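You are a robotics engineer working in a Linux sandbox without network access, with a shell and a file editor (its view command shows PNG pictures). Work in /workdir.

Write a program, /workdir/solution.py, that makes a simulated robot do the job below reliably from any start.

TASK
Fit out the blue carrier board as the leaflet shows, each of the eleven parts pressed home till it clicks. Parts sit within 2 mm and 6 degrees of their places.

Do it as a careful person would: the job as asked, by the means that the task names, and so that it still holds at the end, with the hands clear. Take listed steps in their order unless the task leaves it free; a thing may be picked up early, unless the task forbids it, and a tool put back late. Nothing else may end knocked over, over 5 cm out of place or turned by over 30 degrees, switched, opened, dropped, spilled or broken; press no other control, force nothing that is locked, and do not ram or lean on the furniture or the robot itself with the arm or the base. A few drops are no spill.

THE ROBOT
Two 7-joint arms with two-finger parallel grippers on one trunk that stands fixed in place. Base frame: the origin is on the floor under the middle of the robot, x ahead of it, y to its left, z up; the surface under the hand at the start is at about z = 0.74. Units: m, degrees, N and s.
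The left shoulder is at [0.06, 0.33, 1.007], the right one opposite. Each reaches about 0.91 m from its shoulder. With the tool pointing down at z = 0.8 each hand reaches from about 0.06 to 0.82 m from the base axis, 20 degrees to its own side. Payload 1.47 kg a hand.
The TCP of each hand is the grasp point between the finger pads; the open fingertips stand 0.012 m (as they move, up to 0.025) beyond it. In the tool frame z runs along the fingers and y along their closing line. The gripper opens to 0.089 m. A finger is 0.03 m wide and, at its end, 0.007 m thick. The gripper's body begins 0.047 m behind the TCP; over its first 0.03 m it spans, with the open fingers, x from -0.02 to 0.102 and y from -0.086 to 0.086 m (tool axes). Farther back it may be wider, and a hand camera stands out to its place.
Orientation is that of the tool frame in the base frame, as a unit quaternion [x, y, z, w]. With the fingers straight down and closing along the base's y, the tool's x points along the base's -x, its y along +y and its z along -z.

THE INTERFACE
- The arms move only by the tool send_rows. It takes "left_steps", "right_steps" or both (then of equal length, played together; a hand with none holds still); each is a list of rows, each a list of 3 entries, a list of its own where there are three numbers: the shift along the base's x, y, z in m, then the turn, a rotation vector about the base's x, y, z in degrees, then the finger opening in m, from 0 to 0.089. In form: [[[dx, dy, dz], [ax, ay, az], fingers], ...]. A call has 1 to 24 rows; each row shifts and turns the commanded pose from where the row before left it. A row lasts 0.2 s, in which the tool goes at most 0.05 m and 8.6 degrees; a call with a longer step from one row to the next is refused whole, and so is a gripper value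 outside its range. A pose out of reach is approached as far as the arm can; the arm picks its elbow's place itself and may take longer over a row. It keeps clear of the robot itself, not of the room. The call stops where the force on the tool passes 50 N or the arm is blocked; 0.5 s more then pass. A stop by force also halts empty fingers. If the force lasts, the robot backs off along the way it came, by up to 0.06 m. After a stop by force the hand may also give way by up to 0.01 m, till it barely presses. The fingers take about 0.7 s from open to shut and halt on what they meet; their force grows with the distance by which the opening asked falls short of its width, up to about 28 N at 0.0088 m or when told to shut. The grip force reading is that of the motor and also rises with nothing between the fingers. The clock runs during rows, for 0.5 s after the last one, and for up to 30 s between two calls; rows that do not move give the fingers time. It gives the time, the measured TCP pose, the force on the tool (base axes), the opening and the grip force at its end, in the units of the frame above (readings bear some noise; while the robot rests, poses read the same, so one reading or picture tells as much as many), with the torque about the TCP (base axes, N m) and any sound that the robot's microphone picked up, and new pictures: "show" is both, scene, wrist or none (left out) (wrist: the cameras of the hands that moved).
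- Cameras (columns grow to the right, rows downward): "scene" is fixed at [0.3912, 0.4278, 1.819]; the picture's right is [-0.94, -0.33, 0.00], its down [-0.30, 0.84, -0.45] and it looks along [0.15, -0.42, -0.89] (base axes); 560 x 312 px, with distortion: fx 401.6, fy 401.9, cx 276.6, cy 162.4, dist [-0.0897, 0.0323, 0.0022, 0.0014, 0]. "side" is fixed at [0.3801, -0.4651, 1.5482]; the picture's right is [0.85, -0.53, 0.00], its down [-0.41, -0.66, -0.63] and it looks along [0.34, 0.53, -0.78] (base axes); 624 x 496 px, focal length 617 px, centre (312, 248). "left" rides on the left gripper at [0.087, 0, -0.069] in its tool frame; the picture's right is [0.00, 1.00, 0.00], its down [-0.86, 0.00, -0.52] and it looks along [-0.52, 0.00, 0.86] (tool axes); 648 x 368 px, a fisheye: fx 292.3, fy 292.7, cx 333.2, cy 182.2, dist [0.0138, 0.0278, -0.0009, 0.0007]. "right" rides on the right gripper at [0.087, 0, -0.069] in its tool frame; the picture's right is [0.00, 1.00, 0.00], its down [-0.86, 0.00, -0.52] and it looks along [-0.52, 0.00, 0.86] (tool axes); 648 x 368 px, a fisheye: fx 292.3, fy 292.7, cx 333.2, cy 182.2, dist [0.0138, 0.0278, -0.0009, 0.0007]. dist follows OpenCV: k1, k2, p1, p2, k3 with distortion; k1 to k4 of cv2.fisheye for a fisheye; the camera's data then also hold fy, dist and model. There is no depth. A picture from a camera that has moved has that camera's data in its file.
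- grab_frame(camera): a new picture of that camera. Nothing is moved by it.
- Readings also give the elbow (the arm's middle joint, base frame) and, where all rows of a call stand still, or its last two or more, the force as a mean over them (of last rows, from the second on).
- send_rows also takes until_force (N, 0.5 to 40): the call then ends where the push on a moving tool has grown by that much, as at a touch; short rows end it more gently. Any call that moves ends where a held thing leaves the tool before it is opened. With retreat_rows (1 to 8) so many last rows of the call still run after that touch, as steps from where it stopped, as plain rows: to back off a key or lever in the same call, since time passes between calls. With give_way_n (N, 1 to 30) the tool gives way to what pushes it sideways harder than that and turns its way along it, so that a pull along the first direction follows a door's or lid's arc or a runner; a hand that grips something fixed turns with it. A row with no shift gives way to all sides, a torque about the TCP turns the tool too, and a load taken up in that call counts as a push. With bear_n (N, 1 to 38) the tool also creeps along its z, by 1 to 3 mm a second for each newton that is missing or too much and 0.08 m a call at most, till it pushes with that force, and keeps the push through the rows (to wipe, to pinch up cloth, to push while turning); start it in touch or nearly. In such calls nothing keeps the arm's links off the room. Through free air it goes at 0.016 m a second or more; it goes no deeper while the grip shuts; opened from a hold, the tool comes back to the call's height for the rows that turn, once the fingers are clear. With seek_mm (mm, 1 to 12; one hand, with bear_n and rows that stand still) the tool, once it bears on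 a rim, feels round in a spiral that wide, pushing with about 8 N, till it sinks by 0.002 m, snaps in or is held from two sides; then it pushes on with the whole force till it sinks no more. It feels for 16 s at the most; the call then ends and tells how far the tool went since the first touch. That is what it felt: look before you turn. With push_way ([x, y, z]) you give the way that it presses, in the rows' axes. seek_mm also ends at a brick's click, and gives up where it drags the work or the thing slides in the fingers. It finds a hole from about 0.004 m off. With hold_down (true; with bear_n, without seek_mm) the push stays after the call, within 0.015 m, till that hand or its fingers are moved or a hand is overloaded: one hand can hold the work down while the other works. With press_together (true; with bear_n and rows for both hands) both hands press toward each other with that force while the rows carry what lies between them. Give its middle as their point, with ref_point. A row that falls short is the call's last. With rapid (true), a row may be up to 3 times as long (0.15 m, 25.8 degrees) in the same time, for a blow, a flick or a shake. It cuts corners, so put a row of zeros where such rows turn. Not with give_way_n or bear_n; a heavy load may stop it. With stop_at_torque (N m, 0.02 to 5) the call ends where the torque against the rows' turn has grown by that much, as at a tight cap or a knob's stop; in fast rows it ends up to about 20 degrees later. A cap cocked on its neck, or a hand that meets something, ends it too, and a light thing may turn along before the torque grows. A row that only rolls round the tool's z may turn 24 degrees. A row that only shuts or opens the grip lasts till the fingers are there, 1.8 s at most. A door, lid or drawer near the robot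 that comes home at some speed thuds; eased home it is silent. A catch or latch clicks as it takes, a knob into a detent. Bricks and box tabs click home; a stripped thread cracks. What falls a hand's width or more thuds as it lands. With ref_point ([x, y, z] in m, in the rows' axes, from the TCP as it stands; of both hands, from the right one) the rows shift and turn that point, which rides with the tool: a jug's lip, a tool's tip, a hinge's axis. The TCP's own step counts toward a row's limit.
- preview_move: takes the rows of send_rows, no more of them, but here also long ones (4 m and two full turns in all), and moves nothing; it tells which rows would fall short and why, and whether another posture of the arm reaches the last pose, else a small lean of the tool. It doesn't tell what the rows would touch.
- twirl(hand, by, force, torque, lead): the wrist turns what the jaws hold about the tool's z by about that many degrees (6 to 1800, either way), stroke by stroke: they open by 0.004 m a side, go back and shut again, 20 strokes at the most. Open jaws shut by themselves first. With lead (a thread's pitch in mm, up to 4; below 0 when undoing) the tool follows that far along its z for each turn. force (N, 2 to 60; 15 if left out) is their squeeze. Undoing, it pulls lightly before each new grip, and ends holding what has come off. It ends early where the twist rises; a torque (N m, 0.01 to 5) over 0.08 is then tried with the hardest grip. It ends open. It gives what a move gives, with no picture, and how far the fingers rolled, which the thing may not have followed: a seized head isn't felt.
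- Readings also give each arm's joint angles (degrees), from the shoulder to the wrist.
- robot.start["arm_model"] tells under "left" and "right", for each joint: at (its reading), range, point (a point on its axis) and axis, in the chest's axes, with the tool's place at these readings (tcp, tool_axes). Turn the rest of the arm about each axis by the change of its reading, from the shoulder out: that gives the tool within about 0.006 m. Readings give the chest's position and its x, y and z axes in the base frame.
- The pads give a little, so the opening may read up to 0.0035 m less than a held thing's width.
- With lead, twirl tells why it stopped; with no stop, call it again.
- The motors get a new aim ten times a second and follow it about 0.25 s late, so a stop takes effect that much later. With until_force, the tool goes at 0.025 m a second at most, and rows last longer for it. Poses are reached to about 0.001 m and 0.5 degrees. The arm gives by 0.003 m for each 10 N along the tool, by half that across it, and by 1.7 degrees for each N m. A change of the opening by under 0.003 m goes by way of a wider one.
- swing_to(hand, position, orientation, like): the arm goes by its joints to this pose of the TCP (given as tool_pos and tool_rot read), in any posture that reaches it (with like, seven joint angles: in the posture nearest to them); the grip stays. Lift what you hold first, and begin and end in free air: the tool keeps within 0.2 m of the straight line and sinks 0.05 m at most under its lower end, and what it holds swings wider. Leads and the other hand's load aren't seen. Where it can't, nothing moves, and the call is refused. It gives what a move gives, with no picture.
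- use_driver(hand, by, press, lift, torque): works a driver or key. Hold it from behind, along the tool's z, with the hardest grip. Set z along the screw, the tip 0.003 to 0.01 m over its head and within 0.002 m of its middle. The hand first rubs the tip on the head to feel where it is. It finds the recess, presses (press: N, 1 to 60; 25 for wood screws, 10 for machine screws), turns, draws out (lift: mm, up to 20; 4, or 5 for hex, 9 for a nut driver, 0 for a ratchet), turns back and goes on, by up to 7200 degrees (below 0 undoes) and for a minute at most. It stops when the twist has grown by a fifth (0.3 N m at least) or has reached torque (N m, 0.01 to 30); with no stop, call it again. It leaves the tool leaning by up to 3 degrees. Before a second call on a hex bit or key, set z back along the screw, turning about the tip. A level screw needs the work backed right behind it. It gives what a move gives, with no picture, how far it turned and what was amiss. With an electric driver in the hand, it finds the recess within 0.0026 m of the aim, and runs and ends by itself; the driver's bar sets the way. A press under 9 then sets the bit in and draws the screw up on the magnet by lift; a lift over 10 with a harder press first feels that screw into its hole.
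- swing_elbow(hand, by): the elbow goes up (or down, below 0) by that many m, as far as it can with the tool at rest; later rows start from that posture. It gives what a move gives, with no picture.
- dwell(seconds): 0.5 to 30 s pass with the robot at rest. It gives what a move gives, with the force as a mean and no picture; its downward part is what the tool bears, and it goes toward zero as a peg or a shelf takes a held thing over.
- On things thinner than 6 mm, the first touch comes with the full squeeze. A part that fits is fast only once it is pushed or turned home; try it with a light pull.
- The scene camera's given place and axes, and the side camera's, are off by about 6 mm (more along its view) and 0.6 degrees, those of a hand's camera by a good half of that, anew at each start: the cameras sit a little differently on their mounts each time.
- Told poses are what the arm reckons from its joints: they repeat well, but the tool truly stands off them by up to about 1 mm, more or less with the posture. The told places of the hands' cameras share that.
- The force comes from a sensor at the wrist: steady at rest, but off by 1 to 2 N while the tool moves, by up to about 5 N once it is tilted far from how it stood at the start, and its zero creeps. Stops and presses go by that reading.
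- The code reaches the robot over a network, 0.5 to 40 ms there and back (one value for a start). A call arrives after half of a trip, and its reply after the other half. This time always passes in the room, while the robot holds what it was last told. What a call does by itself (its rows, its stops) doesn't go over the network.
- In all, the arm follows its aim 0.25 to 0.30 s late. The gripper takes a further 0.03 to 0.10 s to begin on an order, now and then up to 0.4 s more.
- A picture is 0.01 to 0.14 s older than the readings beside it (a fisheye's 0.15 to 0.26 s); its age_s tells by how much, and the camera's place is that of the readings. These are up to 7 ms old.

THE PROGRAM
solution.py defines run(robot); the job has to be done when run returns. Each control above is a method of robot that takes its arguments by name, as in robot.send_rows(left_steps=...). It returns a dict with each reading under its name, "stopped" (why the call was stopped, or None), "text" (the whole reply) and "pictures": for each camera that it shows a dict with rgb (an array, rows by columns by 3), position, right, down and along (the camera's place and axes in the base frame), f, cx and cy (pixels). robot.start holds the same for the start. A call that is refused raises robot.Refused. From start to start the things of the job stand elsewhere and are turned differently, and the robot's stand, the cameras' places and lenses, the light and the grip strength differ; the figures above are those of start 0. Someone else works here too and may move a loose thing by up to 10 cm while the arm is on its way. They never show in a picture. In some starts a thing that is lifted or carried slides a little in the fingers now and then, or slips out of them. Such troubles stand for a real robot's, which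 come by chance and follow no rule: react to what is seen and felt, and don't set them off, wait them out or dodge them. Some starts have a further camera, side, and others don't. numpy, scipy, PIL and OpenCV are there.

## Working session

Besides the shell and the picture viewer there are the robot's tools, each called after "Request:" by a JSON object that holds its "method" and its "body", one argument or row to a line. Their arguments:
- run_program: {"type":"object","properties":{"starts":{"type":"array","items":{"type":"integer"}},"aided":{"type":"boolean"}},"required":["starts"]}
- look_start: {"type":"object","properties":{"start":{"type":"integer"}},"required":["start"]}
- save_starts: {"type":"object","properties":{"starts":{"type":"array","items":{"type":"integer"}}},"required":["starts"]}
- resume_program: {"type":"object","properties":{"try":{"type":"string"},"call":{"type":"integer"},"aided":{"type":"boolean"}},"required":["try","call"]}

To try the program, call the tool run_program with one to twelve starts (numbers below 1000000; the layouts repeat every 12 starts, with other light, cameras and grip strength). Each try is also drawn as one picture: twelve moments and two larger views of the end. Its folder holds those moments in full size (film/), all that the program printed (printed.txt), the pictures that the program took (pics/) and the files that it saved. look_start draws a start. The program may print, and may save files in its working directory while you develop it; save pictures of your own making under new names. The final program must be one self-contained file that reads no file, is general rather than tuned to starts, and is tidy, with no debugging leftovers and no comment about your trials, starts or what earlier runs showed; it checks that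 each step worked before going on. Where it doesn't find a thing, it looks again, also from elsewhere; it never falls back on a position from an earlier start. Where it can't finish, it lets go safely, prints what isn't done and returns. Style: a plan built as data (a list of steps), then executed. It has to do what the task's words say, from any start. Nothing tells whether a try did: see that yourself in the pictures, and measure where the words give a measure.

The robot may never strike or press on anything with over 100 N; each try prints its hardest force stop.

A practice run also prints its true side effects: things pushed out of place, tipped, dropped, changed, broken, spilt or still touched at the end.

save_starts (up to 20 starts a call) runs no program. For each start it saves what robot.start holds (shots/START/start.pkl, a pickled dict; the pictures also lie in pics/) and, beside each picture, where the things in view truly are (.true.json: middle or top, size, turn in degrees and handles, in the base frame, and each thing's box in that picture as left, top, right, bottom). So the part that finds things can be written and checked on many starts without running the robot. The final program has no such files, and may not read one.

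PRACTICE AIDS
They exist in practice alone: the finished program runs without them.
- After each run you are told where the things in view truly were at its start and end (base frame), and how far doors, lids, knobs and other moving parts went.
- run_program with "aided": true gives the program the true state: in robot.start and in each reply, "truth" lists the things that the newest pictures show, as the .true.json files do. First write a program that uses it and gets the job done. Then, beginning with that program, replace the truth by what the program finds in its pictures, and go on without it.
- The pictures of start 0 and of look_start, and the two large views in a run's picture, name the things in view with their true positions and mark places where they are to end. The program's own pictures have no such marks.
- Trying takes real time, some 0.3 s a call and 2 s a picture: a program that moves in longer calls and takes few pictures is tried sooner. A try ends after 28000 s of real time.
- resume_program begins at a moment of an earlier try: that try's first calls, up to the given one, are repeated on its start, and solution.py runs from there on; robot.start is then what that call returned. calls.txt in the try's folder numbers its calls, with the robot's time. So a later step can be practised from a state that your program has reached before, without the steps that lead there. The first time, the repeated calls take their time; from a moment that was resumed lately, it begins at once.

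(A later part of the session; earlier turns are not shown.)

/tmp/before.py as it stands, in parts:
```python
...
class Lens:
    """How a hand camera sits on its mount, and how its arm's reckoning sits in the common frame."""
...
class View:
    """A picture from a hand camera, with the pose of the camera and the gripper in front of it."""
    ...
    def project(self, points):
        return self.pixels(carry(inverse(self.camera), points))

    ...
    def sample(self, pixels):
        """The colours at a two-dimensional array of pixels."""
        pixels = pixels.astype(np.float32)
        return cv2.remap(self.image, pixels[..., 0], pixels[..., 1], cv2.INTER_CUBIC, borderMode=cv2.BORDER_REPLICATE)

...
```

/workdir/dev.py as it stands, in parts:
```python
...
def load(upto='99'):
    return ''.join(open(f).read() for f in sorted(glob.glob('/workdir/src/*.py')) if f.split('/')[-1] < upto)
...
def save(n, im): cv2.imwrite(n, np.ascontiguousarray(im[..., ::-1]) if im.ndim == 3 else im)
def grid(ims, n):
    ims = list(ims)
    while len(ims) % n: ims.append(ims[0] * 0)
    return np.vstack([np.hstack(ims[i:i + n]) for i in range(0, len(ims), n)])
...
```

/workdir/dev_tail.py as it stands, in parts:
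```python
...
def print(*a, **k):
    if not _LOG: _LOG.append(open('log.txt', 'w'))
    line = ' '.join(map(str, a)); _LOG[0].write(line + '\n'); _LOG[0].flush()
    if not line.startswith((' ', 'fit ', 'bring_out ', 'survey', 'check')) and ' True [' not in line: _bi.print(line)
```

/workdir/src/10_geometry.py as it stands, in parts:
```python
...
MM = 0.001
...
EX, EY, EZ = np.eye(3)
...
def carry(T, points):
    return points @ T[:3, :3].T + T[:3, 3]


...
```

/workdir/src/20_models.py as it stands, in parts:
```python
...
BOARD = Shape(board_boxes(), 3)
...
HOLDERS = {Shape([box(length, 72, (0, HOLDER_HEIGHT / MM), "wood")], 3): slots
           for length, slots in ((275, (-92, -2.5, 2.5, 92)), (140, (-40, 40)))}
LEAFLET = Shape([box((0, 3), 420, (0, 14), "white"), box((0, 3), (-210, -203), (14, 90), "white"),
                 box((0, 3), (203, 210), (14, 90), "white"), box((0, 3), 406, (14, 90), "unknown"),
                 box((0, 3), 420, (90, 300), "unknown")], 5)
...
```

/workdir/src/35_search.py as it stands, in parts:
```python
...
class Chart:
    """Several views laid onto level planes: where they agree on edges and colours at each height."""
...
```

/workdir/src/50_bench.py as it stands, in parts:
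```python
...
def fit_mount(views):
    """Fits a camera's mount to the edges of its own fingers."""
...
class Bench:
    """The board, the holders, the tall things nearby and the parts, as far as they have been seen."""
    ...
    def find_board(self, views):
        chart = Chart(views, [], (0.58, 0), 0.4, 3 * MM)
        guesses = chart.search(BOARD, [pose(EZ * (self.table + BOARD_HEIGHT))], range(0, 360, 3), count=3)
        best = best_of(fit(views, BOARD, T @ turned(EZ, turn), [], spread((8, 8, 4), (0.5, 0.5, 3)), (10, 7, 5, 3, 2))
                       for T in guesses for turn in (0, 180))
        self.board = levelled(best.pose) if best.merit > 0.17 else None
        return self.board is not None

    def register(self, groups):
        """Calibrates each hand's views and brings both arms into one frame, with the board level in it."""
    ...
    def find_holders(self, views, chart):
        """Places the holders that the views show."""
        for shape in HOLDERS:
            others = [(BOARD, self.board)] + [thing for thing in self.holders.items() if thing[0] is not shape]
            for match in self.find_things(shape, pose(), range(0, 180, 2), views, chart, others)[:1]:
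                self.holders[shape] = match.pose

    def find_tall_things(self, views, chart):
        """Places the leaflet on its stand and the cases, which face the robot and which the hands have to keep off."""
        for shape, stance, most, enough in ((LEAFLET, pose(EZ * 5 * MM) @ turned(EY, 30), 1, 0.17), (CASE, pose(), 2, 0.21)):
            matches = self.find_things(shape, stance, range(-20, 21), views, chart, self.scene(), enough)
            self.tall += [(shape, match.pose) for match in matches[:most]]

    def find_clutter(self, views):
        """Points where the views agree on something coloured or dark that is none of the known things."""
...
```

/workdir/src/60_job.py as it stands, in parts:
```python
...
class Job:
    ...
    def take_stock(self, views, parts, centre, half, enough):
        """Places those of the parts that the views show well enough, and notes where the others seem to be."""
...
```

```bash
cd /workdir; cat t_pics.py; ls runs/029_start665/pics | grep png | tail -75 | tr '\n' ' '; cat src/35_search.py
```

```text
"""t_pics.py RUN x,y,z half n n n ...: crops of a clean run's pictures about a point"""
exec(open('/workdir/dev.py').read())
c=np.array(eval(sys.argv[2])); ims=[]
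for n in sys.argv[4:]:
    f=[f for f in glob.glob(f'/workdir/runs/{sys.argv[1]}/pics/{int(n):03d}_*.png')][0]; p=json.load(open(f[:-3]+'json')); p['rgb']=cv2.imread(f)[...,::-1]
    v=View(p,0.03,Lens()); im=overlay(v,[],c,float(sys.argv[3]),390); cv2.putText(im,n,(5,20),0,0.6,(255,255,0),2); ims.append(im)
save('v/a.png',grid(ims,4))
524_left.png 529_left.png 538_right.png 543_right.png 548_right.png 553_right.png 558_right.png 565_left.png 570_left.png 575_left.png 580_left.png 588_left.png 593_left.png 598_left.png 603_left.png 609_left.png 614_left.png 619_left.png 624_left.png 629_left.png 637_right.png 643_right.png 648_right.png 653_right.png 658_right.png 665_left.png 670_left.png 675_left.png 680_left.png 685_left.png 689_left.png 694_left.png 699_left.png 704_left.png 712_right.png 717_right.png 722_right.png 727_right.png 732_right.png 739_left.png 744_left.png 749_left.png 754_left.png 761_left.png 767_left.png 772_left.png 777_left.png 782_left.png 787_left.png 792_left.png 797_left.png 802_left.png 811_right.png 816_right.png 821_right.png 826_right.png 831_right.png 838_left.png 843_left.png 848_left.png 853_left.png 858_left.png 861_left.png 866_left.png 871_left.png 877_left.png 885_right.png 890_right.png 895_right.png 900_right.png 905_right.png 911_left.png 916_left.png 921_left.png 927_left.png # ---------------------------------------------------------------- searching

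class Chart:
    """Several views laid onto level planes: where they agree on edges and colours at each height."""

    def __init__(self, views, scene, centre, half, cell):
        self.cell, self.low = cell, np.asarray(centre[:2]) - half
        self.size = np.ceil(2 * np.asarray(half) * np.ones(2) / cell / 8).astype(int) * 8
        self.sources = [(view, view.shades(view.image).astype(np.float32), view.free_range(view.scene + scene))
                        for view in views]
        self.maps = {}

    def _lay(self, layer):
        rows, columns = self.size
        x, y = np.meshgrid(*(a + (np.arange(n // 8 + 2) * 8 - 4.5) * self.cell for a, n in zip(self.low, self.size)),
                           indexing="ij")
        points = np.dstack([x, y, np.full_like(x, layer * 2 * self.cell)])
        total, weights = np.zeros((rows, columns, 5), np.float32), np.full((rows, columns, 1), 2, np.float32)
        for view, shades, free in self.sources:
            distance = np.linalg.norm(points - view.eye, axis=2)
            worth = ((view.eye[2] - points[..., 2]) / distance) ** 3 / distance ** 2
            u, v, distance, worth = (cv2.resize(a.astype(np.float32), None, fx=8, fy=8)[8:-8, 8:-8]
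                                     for a in (*view.project(points).transpose(2, 0, 1), distance, worth))
            worth = (worth * (cv2.remap(free, u, v, cv2.INTER_NEAREST) > distance - 0.008))[..., None]
            laid = cv2.GaussianBlur(cv2.remap(shades, u, v, cv2.INTER_LINEAR, borderMode=cv2.BORDER_REPLICATE), (0, 0), 0.7)
            dx, dy = (cv2.Sobel(laid, -1, *order, scale=0.125) for order in ((0, 1), (1, 0)))
            xx, xy, yy = (cv2.transform(a * b, np.ones((1, 3)) / 3) for a, b in ((dx, dx), (dx, dy), (dy, dy)))
            energy = xx + yy + 0.04 ** 2
            total += cv2.merge([laid, (xx - yy) / energy, 2 * xy / energy]) * worth
            weights += worth
        total /= weights
        self.maps[layer, "shades"] = total[..., :3].astype(np.float16)
        for way in range(8):
            edge = total[..., 3] * np.cos(way * np.pi / 4) + total[..., 4] * np.sin(way * np.pi / 4)
            self.maps[layer, way] = (edge * 60).astype(np.int8)

    def map(self, layer, channel):
        """Channels below 8 are edges by their direction; the others are paints."""
        if (layer, 0) not in self.maps:
            self._lay(layer)
        if (layer, channel) not in self.maps:
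            shades = self.maps[layer, "shades"].astype(np.float32)
            self.maps[layer, channel] = (likeness(shades, channel - 8, 1.2) * 55).astype(np.int8)
        return self.maps[layer, channel]

    @staticmethod
    def _pattern(shape, T):
        """What marks a shape from above: points on its edges with their directions, and points of its paints."""
        eye = carry(T, shape.middle) + [0.001, 0.002, 0.4]
        flat = np.flatnonzero(np.abs(shape.ways @ T[2, :3]) < 0.75)
        keep, _, paints = visible_edges(shape, T, eye, [], flat)
        if (paints[:, 0] != paints[:, 1]).any():
            keep = keep[(paints[:, 0] != paints[:, 1]) | (np.arange(len(keep)) % 3 == 0)]
        ways = shape.ways[keep] @ T[:3, :3].T
        faces, paint, _ = visible_faces(shape, T, eye, [])
        a, b = (np.random.default_rng(0).permutation(len(v)) for v in (keep, faces))
        a, b = np.resize(a, 70), np.resize(b, 35)
        return np.r_[carry(T, shape.edges[keep[a]]), faces[b]], np.arctan2(ways[a, 0], -ways[a, 1]), paint[b]

    def search(self, shape, stances, yaws, count=6, allowed=lambda T: True):
        """The likeliest poses of a shape; each stance is tried at every yaw and at every place."""
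        rim = int(shape.radius / self.cell) + 2
        first, last = np.array([rim, rim]), self.size - rim
        if (last <= first).any():
            return []
        found = []
        for stance in stances:
            stance = shifted(stance, -carry(stance, shape.middle) * [1, 1, 0])
            points, normals, paints = self._pattern(shape, stance)
            layers = np.rint(points[:, 2] / (2 * self.cell)).astype(int).tolist()
            best, which = np.zeros(last - first, np.int16), np.zeros(last - first, np.int16)
            for yaw in yaws:
                cells = np.rint(carry(turned(EZ, yaw), points)[:, :2] / self.cell).astype(int)
                channels = np.r_[np.rint((normals + yaw * DEG) / (np.pi / 8)).astype(int) % 8, paints + 8].tolist()
                score = np.zeros_like(best)
                for layer, channel, (a, b), (c, d) in zip(layers, channels, (first + cells).tolist(),
                                                          (last + cells).tolist()):
                    score += self.map(layer, channel)[a:c, b:d]
                which[score > best] = yaw
                np.maximum(best, score, out=best)
            peaks = np.argwhere(best == cv2.dilate(best, np.ones((5, 5))))
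            for i, j in peaks[np.argsort(-best[tuple(peaks.T)])[:25 * count]]:
                place = np.r_[self.low + (first + (i, j)) * self.cell, 0]
                found.append((best[i, j], shifted(turned(EZ, which[i, j]) @ stance, place)))
        best, apart = [], min(0.3 * rim, 12) * self.cell
        for _, T in sorted(found, key=lambda entry: -entry[0]):
            if len(best) < count and not any(coincide(T, other, apart, 15) for other in best) and allowed(T):
                best.append(T)
        return best
```

View /workdir/runs/029_start665/film.png

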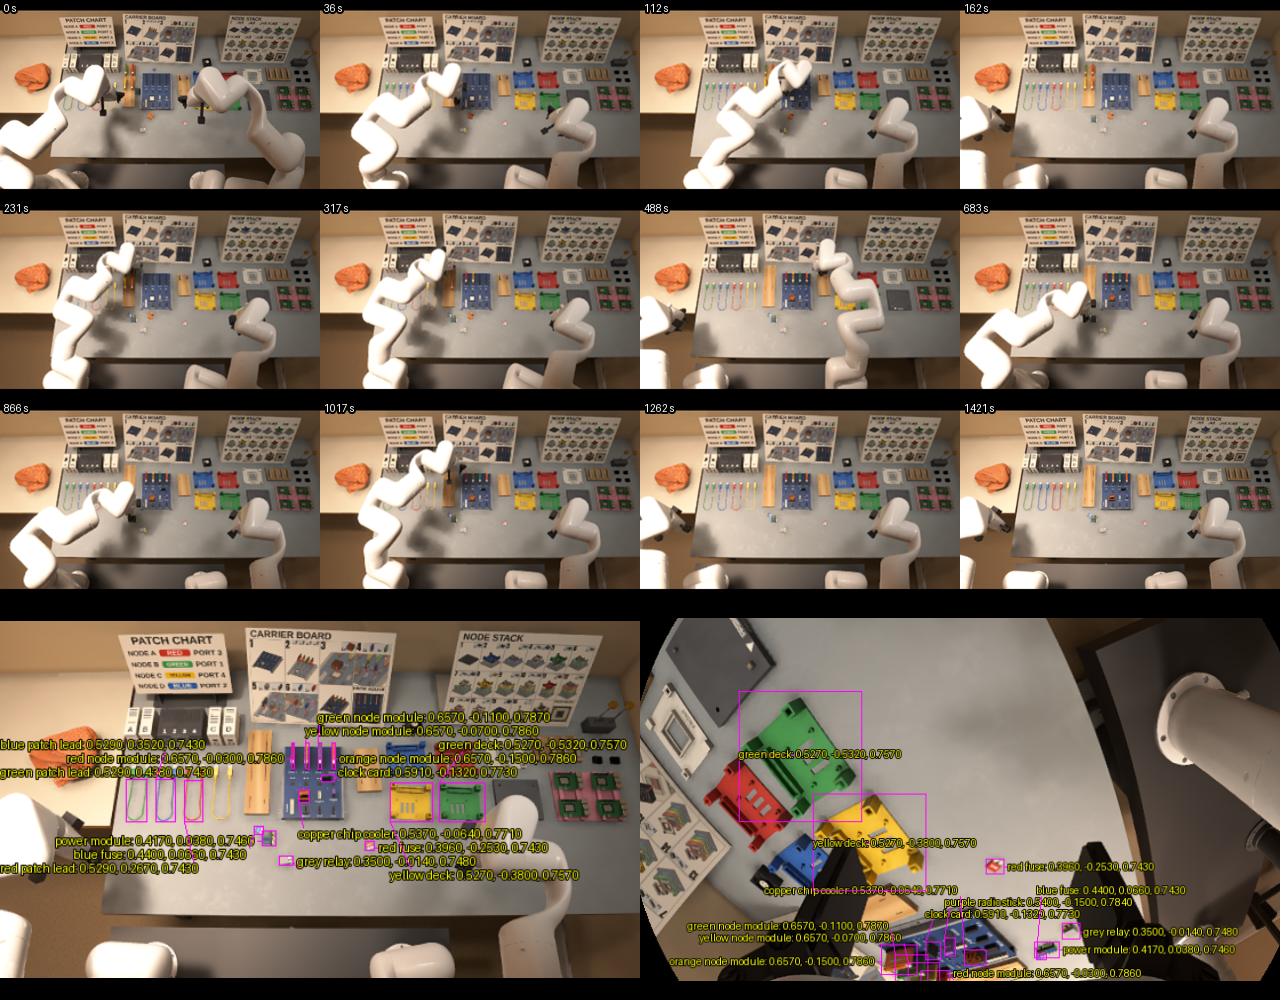

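```bash
cd /workdir && ls runs/029_start665/pics | grep png | sed -n 25,62p | tr '\n' ' '; sed -n 395,440p runs/029_start665/calls.txt | tr '\n' ';'; python3 t_pics.py 029_start665 0.591,-0.132,0.773 0.04 524 529 538 543 548 553 558 565 570 575 580 588
```

```text
155_left.png 160_left.png 166_left.png 171_left.png 180_left.png 202_left.png 211_right.png 219_right.png 241_right.png 249_left.png 258_left.png 279_left.png 288_right.png 296_right.png 317_right.png 326_left.png 334_left.png 354_left.png 363_right.png 371_right.png 391_right.png 394_right.png 410_right.png 415_right.png 421_right.png 426_right.png 433_left.png 438_left.png 443_left.png 448_left.png 453_left.png 462_right.png 467_right.png 472_right.png 477_right.png 483_right.png 490_left.png 495_left.png 395 551.2 s dwell;396 551.3 s grab_frame;397 553.3 s send_rows;398 555.9 s swing_to;399 556.9 s send_rows;400 557.9 s dwell;401 558.0 s grab_frame;402 558.8 s send_rows;403 561.5 s swing_to;404 562.8 s send_rows;405 563.8 s dwell;406 563.8 s grab_frame;407 565.0 s send_rows;408 567.5 s swing_to;409 568.4 s send_rows;410 569.5 s dwell;411 569.5 s grab_frame;412 570.3 s send_rows;413 572.3 s swing_to;414 573.3 s send_rows;415 574.1 s send_rows;416 580.7 s swing_to;417 581.7 s send_rows;418 582.7 s dwell;419 582.7 s grab_frame;420 583.5 s send_rows;421 585.9 s swing_to;422 588.1 s send_rows;423 589.1 s dwell;424 589.1 s grab_frame;425 590.5 s send_rows;426 592.7 s swing_to;427 593.7 s send_rows;428 594.7 s dwell;429 594.8 s grab_frame;430 595.6 s send_rows;431 598.3 s swing_to;432 599.5 s send_rows;433 600.5 s dwell;434 600.5 s grab_frame;435 601.8 s send_rows;436 604.1 s swing_to;437 605.1 s send_rows;438 606.1 s dwell;439 606.1 s grab_frame;440 639.5 s send_rows;
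```

View /workdir/v/a.png

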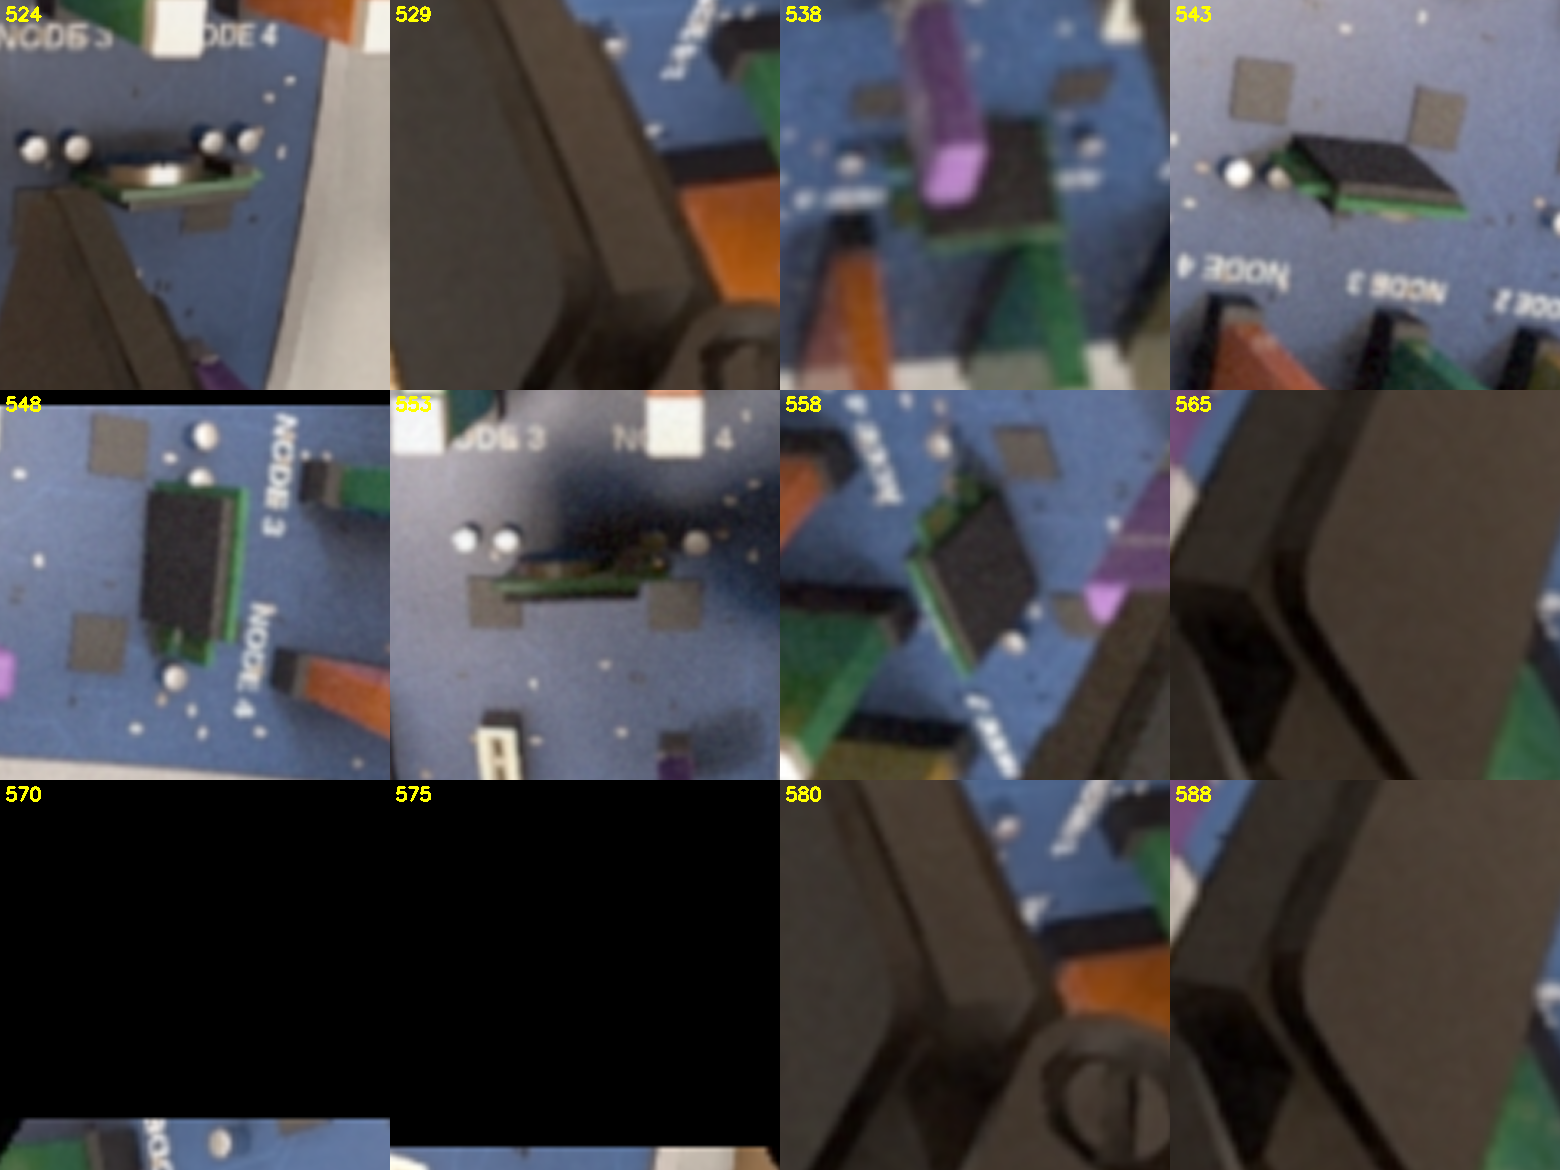

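```bash
cd /workdir && ls runs/029_start665/pics | grep png | sed -n 1,24p | tr '\n' ' '; cat src/30_vision.py; sed -n 1,60p dev.py
```

```text
000_left.png 000_right.png 000_scene.png 000_side.png 007_left.png 010_left.png 014_left.png 020_left.png 026_left.png 032_left.png 038_left.png 047_right.png 051_right.png 057_right.png 063_right.png 069_right.png 075_right.png 082_left.png 102_left.png 108_left.png 113_left.png 119_left.png 128_right.png 149_left.png # ---------------------------------------------------------------- pictures

@dataclass
class Lens:
    """How a hand camera sits on its mount, and how its arm's reckoning sits in the common frame."""
    mount: np.ndarray = field(default_factory=lambda: np.zeros(6))
    frame: np.ndarray = field(default_factory=pose)


class View:
    """A picture from a hand camera, with the pose of the camera and the gripper in front of it."""

    def __init__(self, picture, opening, lens):
        u, _, v = np.linalg.svd(np.column_stack([picture["right"], picture["down"], picture["along"]]))
        self.told = pose(picture["position"], u @ v)
        self.opening, self.lens, self.offset = opening, lens, np.zeros(6)
        self.fingers, self.others = Shape(finger_boxes(opening), 0), []
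        self.focal = np.array([picture["f"], picture["fy"]])
        self.centre = np.array([picture["cx"], picture["cy"]])
        self.bend = np.array(picture["dist"])
        self.image = cv2.GaussianBlur(picture["rgb"].astype(np.float32), (0, 0), 0.6)
        self.white = self._table_colour()

    def _table_colour(self):
        """The commonest pale colour in the picture."""
        pixels = self.image[::3, ::3].reshape(-1, 3)
        pixels = pixels[(pixels.max(1) < 250) & (pixels.min(1) > 50)]
        hue = np.log(pixels[:, [0, 2]] / pixels[:, 1:2])
        count, a, b = np.histogram2d(*hue.T, bins=35, range=[(-0.25, 0.4), (-0.4, 0.25)])
        i, j = np.unravel_index(ndimage.gaussian_filter(count, 1).argmax(), count.shape)
        return np.median(pixels[np.abs(hue - [a[i:i + 2].mean(), b[j:j + 2].mean()]).max(1) < 0.05], 0)

    @property
    def tool(self):
        return self.lens.frame @ nudged(self.told, self.offset) @ inverse(CAMERA)

    @property
    def camera(self):
        return self.tool @ CAMERA @ twist(self.lens.mount)

    @property
    def scene(self):
        """What of the robot stands in this view."""
        return [(self.fingers, self.tool)] + self.others

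    @property
    def eye(self):
        return self.camera[:3, 3]

    def _distorted(self, angle):
        return angle * np.polyval(np.r_[self.bend[::-1], 1], angle ** 2)

    def pixels(self, local):
        """The pixels of points given in the camera's own axes."""
        across = np.hypot(local[..., 0], local[..., 1]) + 1e-12
        scale = self._distorted(np.arctan2(across, local[..., 2])) / across
        return local[..., :2] * scale[..., None] * self.focal + self.centre

    def project(self, points):
        return self.pixels(carry(inverse(self.camera), points))

    def rays(self, pixels):
        flat = (pixels - self.centre) / self.focal
        radius, angles = np.linalg.norm(flat, axis=-1, keepdims=True), np.linspace(0, 1.5, 300)
        angle = np.interp(radius, self._distorted(angles), angles)
        return np.concatenate([unit(flat) * np.sin(angle), np.cos(angle)], -1) @ self.camera[:3, :3].T

    def free_range(self, scene):
        """How far each pixel sees before it meets something of the scene; zero where it sees nothing."""
        rows, columns = self.image.shape[:2]
        pixels = np.dstack(np.meshgrid(np.arange(1.5, columns, 4), np.arange(1.5, rows, 4)))
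        depth = trace(scene, self.eye, self.eye + self.rays(pixels).reshape(-1, 3))[0].reshape(pixels.shape[:2])
        depth = (depth.clip(0, 9) * self.inside(pixels, 2)).astype(np.float32)
        return cv2.resize(cv2.erode(depth, np.ones((3, 3))), (columns, rows), interpolation=cv2.INTER_NEAREST)

    def inside(self, pixels, margin=3):
        size = np.array(self.image.shape[1::-1])
        return (((pixels > margin) & (pixels < size - 1 - margin)).all(-1)
                & (np.linalg.norm(pixels - self.centre, axis=-1) < 325 - margin))

    def sample(self, pixels):
        """The colours at a two-dimensional array of pixels."""
        pixels = pixels.astype(np.float32)
        return cv2.remap(self.image, pixels[..., 0], pixels[..., 1], cv2.INTER_CUBIC, borderMode=cv2.BORDER_REPLICATE)

    def shades(self, colours):
        """Colours as logarithms against the table's."""
        return np.log((np.maximum(colours, 0) * (190 / self.white) + 12) / 202)


def visible_edges(shape, T, eye, scene, keep):
    """Which of these edge points show from the eye, with a step across each and the paints on its two sides."""
    scene, points = [(shape, T)] + scene, carry(T, shape.edges)
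    distance = np.linalg.norm(points - eye, axis=1)
    keep = keep[trace(scene, eye, points[keep])[0] > distance[keep] - 0.1 * MM]
    across = np.cross(unit(points[keep] - eye), shape.ways[keep] @ T[:3, :3].T)
    side = unit(across) * distance[keep, None] * 0.0024
    _, paint_a, tag_a = trace(scene, eye, points[keep] + side)
    _, paint_b, tag_b = trace(scene, eye, points[keep] - side)
    real = (((paint_a != paint_b) | (tag_a != tag_b)) & (np.linalg.norm(across, axis=1) > 0.25)
            & (np.maximum(paint_a, paint_b) < PAINT["coin"]))
    return keep[real], side[real] @ T[:3, :3], np.column_stack([paint_a, paint_b])[real]


def visible_faces(shape, T, eye, scene):
    """The points on the shape's faces that show from the eye, their paints, and which of them face upward."""
    points = carry(T, shape.faces)
    depth, paint, tag = trace([(shape, T)] + scene, eye, points)
    seen = (np.abs(depth - np.linalg.norm(points - eye, axis=1)) < 0.1 * MM) & (paint != PAINT["unknown"])
    return points[seen], paint[seen], np.abs(T[2, tag[seen] % 3]) > 0.7


def likeness(shades, paint, slack=1.0):
    """How well colours agree with a paint, from 0 to 1; glare may pale a colour, but does not change its hue."""
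    seen, own = shades @ TINT, SHADES[paint] @ TINT
    chroma = np.linalg.norm(own, axis=-1)
    along = (seen * unit(own)).sum(-1).clip(0.6 * chroma, 1.6 * chroma)
    tolerance = slack * np.where(chroma > 0.15, 0.04 + 0.17 * along, 0.17)
    lighter = shades.mean(-1) - SHADES[paint].mean(-1)
    return np.exp(-((seen - unit(own) * along[..., None]) ** 2).sum(-1) / tolerance ** 2
                  - ((lighter - lighter.clip(-0.85, 0.7 / slack)) / 0.4) ** 2)


class Outline:
    """The edges of a shape that a view should show, and the picture's edges next to them."""

    def __init__(self, view, shape, T, scene):
        self.view = view
        in_picture = view.inside(view.project(carry(T, shape.edges)))
        keep, self.sides, self.paints = visible_edges(shape, T, view.eye, scene, np.flatnonzero(in_picture))
        self.points, self.ways = shape.edges[keep], shape.ways[keep]
        self.crease = self.paints[:, 0] == self.paints[:, 1]
        step = SHADES[self.paints[:, 0]] - SHADES[self.paints[:, 1]]
        shading = np.where((self.paints == PAINT["mirror"]).any(1), 1.5, 0.55)[:, None]
        self.contrasts = unit(np.array([step + shading, step - shading]))
        self.against_room = (self.paints == PAINT["table"]).any(1) & (view.told[2, 2] > 0)

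    def place(self, local):
        """Pixels, tangents and normals of the edge points, given the shape's pose in the camera."""
        at = self.view.pixels(carry(local, self.points))
        along = unit(self.view.pixels(carry(local, self.points + self.ways * 0.1 * MM)) - at)
        side = self.view.pixels(carry(local, self.points + self.sides)) - at
        return at, along, unit(side - along * (side * along).sum(1, keepdims=True))

    def measure(self, local, reach):
        """Looks along each normal for the best edge of the right colours within reach pixels."""
        at, along, self.normals = self.place(local)
        steps = np.arange(-reach - 1.5, reach + 1.6, 0.5)
        line = at[:, None] + steps[:, None] * self.normals[:, None]
        colours = np.mean([self.view.sample(line + k * along[:, None]) for k in (-1.5, -0.5, 0.5, 1.5)], 0)
        slope = (colours[:, 4:] - colours[:, :-4]) / self.view.white
        strength = np.einsum("nsc,knc->kns", slope, self.contrasts).max(0).clip(0)
        strength[self.against_room] = np.linalg.norm(slope[self.against_room], axis=2)
        level = (colours[:, 4:] + colours[:, :-4]).mean(2) / self.view.white.mean() / 2
        relative = strength / (level.clip(0) + 0.15)
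        steps = steps[3:-3]
        peak = (strength[:, 1:-1] >= strength[:, :-2]) & (strength[:, 1:-1] > strength[:, 2:])
        merit = peak * relative[:, 1:-1] / (relative[:, 1:-1] + 0.3) * np.exp(-(steps / reach) ** 2)
        rows, best = np.arange(len(at)), merit.argmax(1)
        a, b, c = (strength[rows, best + k] for k in range(3))
        offset = steps[best] + (0.25 * (a - c) / np.minimum(a - 2 * b + c, -1e-9)).clip(-0.25, 0.25)
        self.found = at + offset[:, None] * self.normals
        sharp = (peak[rows, best] * relative[rows, best + 1]) ** 2
        self.weights = sharp / (sharp + 0.12 ** 2) * np.where(self.crease, 0.4 if reach < 2.5 else 0.02, 1.0)

    def misfit(self, local):
        return ((self.view.pixels(carry(local, self.points)) - self.found) * self.normals).sum(1)

    def support(self, local):
        """How many of the edge points lie on an edge in the picture, and how many should."""
        if not len(self.points):
            return np.zeros(2)
        self.measure(local, 2.0)
        return np.array([self.weights @ np.exp(-(self.misfit(local) / 0.9) ** 2),
                         np.where(self.crease, 0.4, 1.0).sum()])


def adjust(outlines, locate, values, deviations, reaches):
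    """Fits parameters, with a prior about zero, so that the outlines lie on the pictures' edges.

    locate(values) gives, for each outline, the pose of its shape in its camera.
    """
    values = values.copy()
    for reach in reaches:
        poses = locate(values)
        used = [i for i, outline in enumerate(outlines) if len(outline.points) > 3]
        if not used:
            break
        for i in used:
            outlines[i].measure(poses[i], reach)

        def misfits(at):
            return np.concatenate([outlines[i].misfit(at[i]) for i in used])

        errors = misfits(poses)
        slopes = np.column_stack([(misfits(locate(values + 1e-6 * e)) - errors) / 1e-6 for e in np.eye(len(values))])
        trust = np.concatenate([outlines[i].weights * min(1.0, 150 / len(outlines[i].points)) for i in used])
        change = np.zeros(len(values))
        for _ in range(4):
            weights = trust / (1 + ((errors + slopes @ change) / (0.2 + 0.2 * reach)) ** 2) / (0.6 + 0.2 * reach) ** 2
            normal = slopes.T @ (slopes * weights[:, None]) + np.diag(deviations ** -2.0)
            change = -np.linalg.solve(normal, slopes.T @ (weights * errors) + values / deviations ** 2)
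        values += change
    return values


def colour_agreement(views, shape, T, scene):
    """How well the faces of a shape have its colours in the views, from 0 to 1."""
    alike, total = 0.0, 1.0
    for view in views:
        points, paint, upward = visible_faces(shape, T, view.eye, view.scene + scene)
        pixels = view.project(points)
        if len(pixels):
            weights = view.inside(pixels) * np.where(upward, 1.0, min(0.5, 0.5 * (upward.sum() + 3) / len(upward)))
            shades, slack = view.shades(view.sample(pixels[None])[0]), np.where(upward, 1.0, 2.0)
            lit_by_wood = shades - np.outer(~upward, SHADES[PAINT["wood"]])
            alike += weights @ np.maximum(likeness(shades, paint, slack), likeness(lit_by_wood, paint, slack))
            total += weights.sum()
    return alike / total


def fit(views, shape, T, scene, deviations, reaches=(5, 3, 2, 1.5), close=False):
    """The pose near T at which a shape agrees best with the views, and how well it agrees there.

    In close views blur changes the apparent size more than distance does, so there the size is left free.
    """
    cameras = [inverse(view.camera) for view in views]
    sights = [unit(carry(camera @ T, shape.middle)) for camera in cameras]
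    deviations = np.r_[deviations, [10 * MM] * len(views) * close]
    values = np.zeros(len(deviations))

    def locate(v):
        poses = [camera @ nudged(T, v[:6]) for camera in cameras]
        return [shifted(local, sight * back) for local, sight, back in zip(poses, sights, v[6:])] if close else poses

    for stage in (reaches[:-1], reaches[-2:]):
        outlines = [Outline(view, shape, nudged(T, values[:6]), view.scene + scene) for view in views]
        values = adjust(outlines, locate, values, deviations, stage)
    found, due = sum((outline.support(local) for outline, local in zip(outlines, locate(values))), np.zeros(2))
    T = nudged(T, values[:6])
    return Match(T, found / (due + 8), colour_agreement(views, shape, T, scene), found / shape.girth)


@dataclass
class Match:
    """A pose, the shares of the expected edges and colours that bear it out, and how much edge that is."""
    pose: np.ndarray
    edges: float
    colour: float
    extent: float

    @property
    def merit(self):
        return self.edges ** 1.3 * self.colour ** 0.7

    @property
    def evidence(self):
        """The merit, weighted so that a pose gains nothing by showing few edges."""
        return self.merit * self.extent ** 0.5


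import glob, pickle, sys, time, json
def load(upto='99'):
    return ''.join(open(f).read() for f in sorted(glob.glob('/workdir/src/*.py')) if f.split('/')[-1] < upto)
exec(compile(load(), 'src', 'exec'))
np.set_printoptions(precision=4, suppress=True, linewidth=170)
def save(n, im): cv2.imwrite(n, np.ascontiguousarray(im[..., ::-1]) if im.ndim == 3 else im)
def grid(ims, n):
    ims = list(ims)
    while len(ims) % n: ims.append(ims[0] * 0)
    return np.vstack([np.hstack(ims[i:i + n]) for i in range(0, len(ims), n)])
def overlay(v, items, centre=None, half=None, size=400, scene=None, gamma=0.75, dots=True):
    """items: (shape,T); crop about a world point with half-size in m"""
    if centre is None: o = np.zeros(2); k = size / 648; sh = (size, int(368 * k))
    else:
        c = v.project(np.array(centre)); h = half / np.linalg.norm(v.eye - centre) * 292; o = c - h; k = size / (2 * h); sh = (size, size)
    im = cv2.warpAffine(v.image, np.array([[k, 0, -k * o[0]], [0, k, -k * o[1]]]), sh, flags=cv2.INTER_CUBIC)
    im = (255 * (im.clip(0, 255) / 255) ** gamma).astype(np.uint8)
    for s, T in items if dots else []:
        ol = Outline(v, s, T, [x for x in (v.scene if scene is None else scene) if x[0] is not s])
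        for p in (v.project(carry(T, ol.points)) - o) * k:
            cv2.circle(im, (int(p[0] * 16), int(p[1] * 16)), 16, (0, 255, 255), -1, cv2.LINE_AA, 4)
    return im
def refit_faces(obs, boxes, step, keyf=None, fixed=(), reach=2.0, prior=0.5):
    """obs: list of (view, T, scene); every distinct (axis, value, group) is one unknown; returns shifts in mm"""
    S = Shape(boxes, step); keys = {}; rows = []; rhs = []; W = []
    for v, T, scene in obs:
        ol = Outline(v, S, T, scene)
        if len(ol.points) < 4: continue
        loc = inverse(v.camera) @ T; ol.measure(loc, reach); e = ol.misfit(loc)
        J = [(ol.misfit(loc @ pose(a * 1e-5)) - e) * 100 for a in np.eye(3)]
        P = ol.points[:, None]
        on = (np.isclose(P, S.low, atol=1e-7) | np.isclose(P, S.high, atol=1e-7)) & (ol.ways[:, None] < .5)
        within = ((P > S.low - 1e-7) & (P < S.high + 1e-7)).all(2)
        bi = ((on.sum(2) == 2) & within).argmax(1)
        for n in range(len(e)):
            r = {}
            for a in range(3):
                if ol.ways[n, a] < .5:
                    k = ('xyz'[a], round(ol.points[n, a] * 1000, 2), keyf(bi[n]) if keyf and a < 2 else '')
                    if k[:2] not in fixed: r[keys.setdefault(k, len(keys))] = J[a][n]
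            rows.append(r); rhs.append(e[n]); W.append(ol.weights[n])
    A = np.zeros((len(rows), len(keys)), np.float32)
    for i, r in enumerate(rows):
        for k, x in r.items(): A[i, k] = x
    e = np.array(rhs); W = np.array(W); x = np.zeros(len(keys))
    for _ in range(8):
        w = W / (1 + ((e + A @ x) / 0.5) ** 2)
        x = -np.linalg.solve(A.T @ (A * w[:, None]) + np.eye(len(x)) / prior ** 2, A.T @ (w * e))
    return {k: (round(k[1] + x[i], 2), int((A[:, i] != 0) @ w)) for k, i in keys.items()}, np.median(np.abs(e + A @ x))
def show_faces(res, mn=8):
    G = {}
    for k, v in sorted(res[0].items(), key=lambda kv: (str(kv[0][2]), kv[0][0], kv[0][1])):
        if v[1] >= mn: G.setdefault((k[2], k[0]), []).append(f'{k[1]:g}>{v[0]:g}')
    for k, v in G.items(): print(k, ' '.join(v))
    print('median residual', res[1])
def calls(run):
    f = open((glob.glob(f'/workdir/runs/{run}/calls.pkl') or glob.glob(f'/workdir/runs/{run}*/calls.pkl'))[0], 'rb'); out = []
    try:
        while True: out.append(pickle.load(f))
    except (EOFError, pickle.UnpicklingError): return out
```

```bash
cd /workdir && cat > t_665.py <<'EOF'
exec(open('/workdir/dev.py').read())
D='/workdir/runs/029_start665/pics/'
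lens={'left':Lens(),'right':Lens()}
def view(n):
    f=glob.glob(D+f'{n:03d}_*.png')[0]; p=json.load(open(f[:-3]+'json')); p['rgb']=np.ascontiguousarray(cv2.imread(f)[...,::-1])
    return View(p,0.0889,lens[f.split('_')[-1][:-4]])
if __name__=='__main__':
    b=Bench(); L=[view(n) for n in (7,10,14,20,26,32,38)]; Rr=[view(n) for n in (47,51,57,63,69,75)]
    t=time.time(); fit_mount(L[:2]); print(b.find_board(L[:2])); fit_mount(Rr[:1]); b.register([L,Rr]); views=L+Rr
    chart = Chart(views, [(BOARD, b.board)], b.board[:3, 3], 0.56, 2.5 * MM)
    b.find_holders(views, chart); b.find_tall_things(views, chart)
    j=Job.__new__(Job); j.bench=b
    j.take_stock(views, b.parts.values(), b.board[:3, 3] - EX * 0.03, 0.35, 0.25); b.find_clutter(views)
    pickle.dump(dict(board=b.board,table=b.table,holders=[b.holders.get(h) for h in HOLDERS],tall=[(s is LEAFLET,T) for s,T in b.tall],parts={k:p.pose for k,p in b.parts.items()},lens={k:(l.mount,l.frame) for k,l in lens.items()},clutter=b.clutter,offsets=[v.offset for v in views]),open('/tmp/b665.pkl','wb'))
    print(b.board, time.time()-t)
    # top view of the bare board
    ims=[]
    for v in (L[4],Rr[3],L[6],Rr[5]):
        xs,ys=np.meshgrid(np.arange(-0.03,0.05,0.0002),np.arange(0.09,-0.09,-0.0002),indexing='ij')
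        P=carry(b.board,np.dstack([xs,ys,xs*0]))[::-1]
        ims.append(v.sample(v.project(P)).clip(0,255).astype(np.uint8))
    save('v/a.png',grid(ims,2))
EOF
timeout 550 python3 t_665.py
```

```text
True
red module: 0.66 True [0.7166 0.0535 0.7535]
yellow module: 0.51 True [0.6218 0.0953 0.7535]
green module: 0.50 True [0.7167 0.0955 0.7535]
orange module: 0.55 True [0.6218 0.0533 0.7535]
clock: 0.24 True [ 0.6689 -0.2326  0.7535]
radio: 0.34 True [ 0.6715 -0.2749  0.7535]
power module: 0.44 True [0.5853 0.0113 0.7454]
cooler: 0.82 True [ 0.4328 -0.0573  0.7395]
relay: 0.48 True [ 0.3522 -0.0231  0.7463]
blue fuse: 0.66 True [ 0.742  -0.0794  0.7425]
red fuse: 0.45 True [ 0.3921 -0.2554  0.7425]
[[ 1.     -0.0014  0.      0.5872]
 [ 0.0014  1.      0.     -0.0898]
 [ 0.      0.      1.      0.7595]
 [ 0.      0.      0.      1.    ]] 61.59408783912659
```

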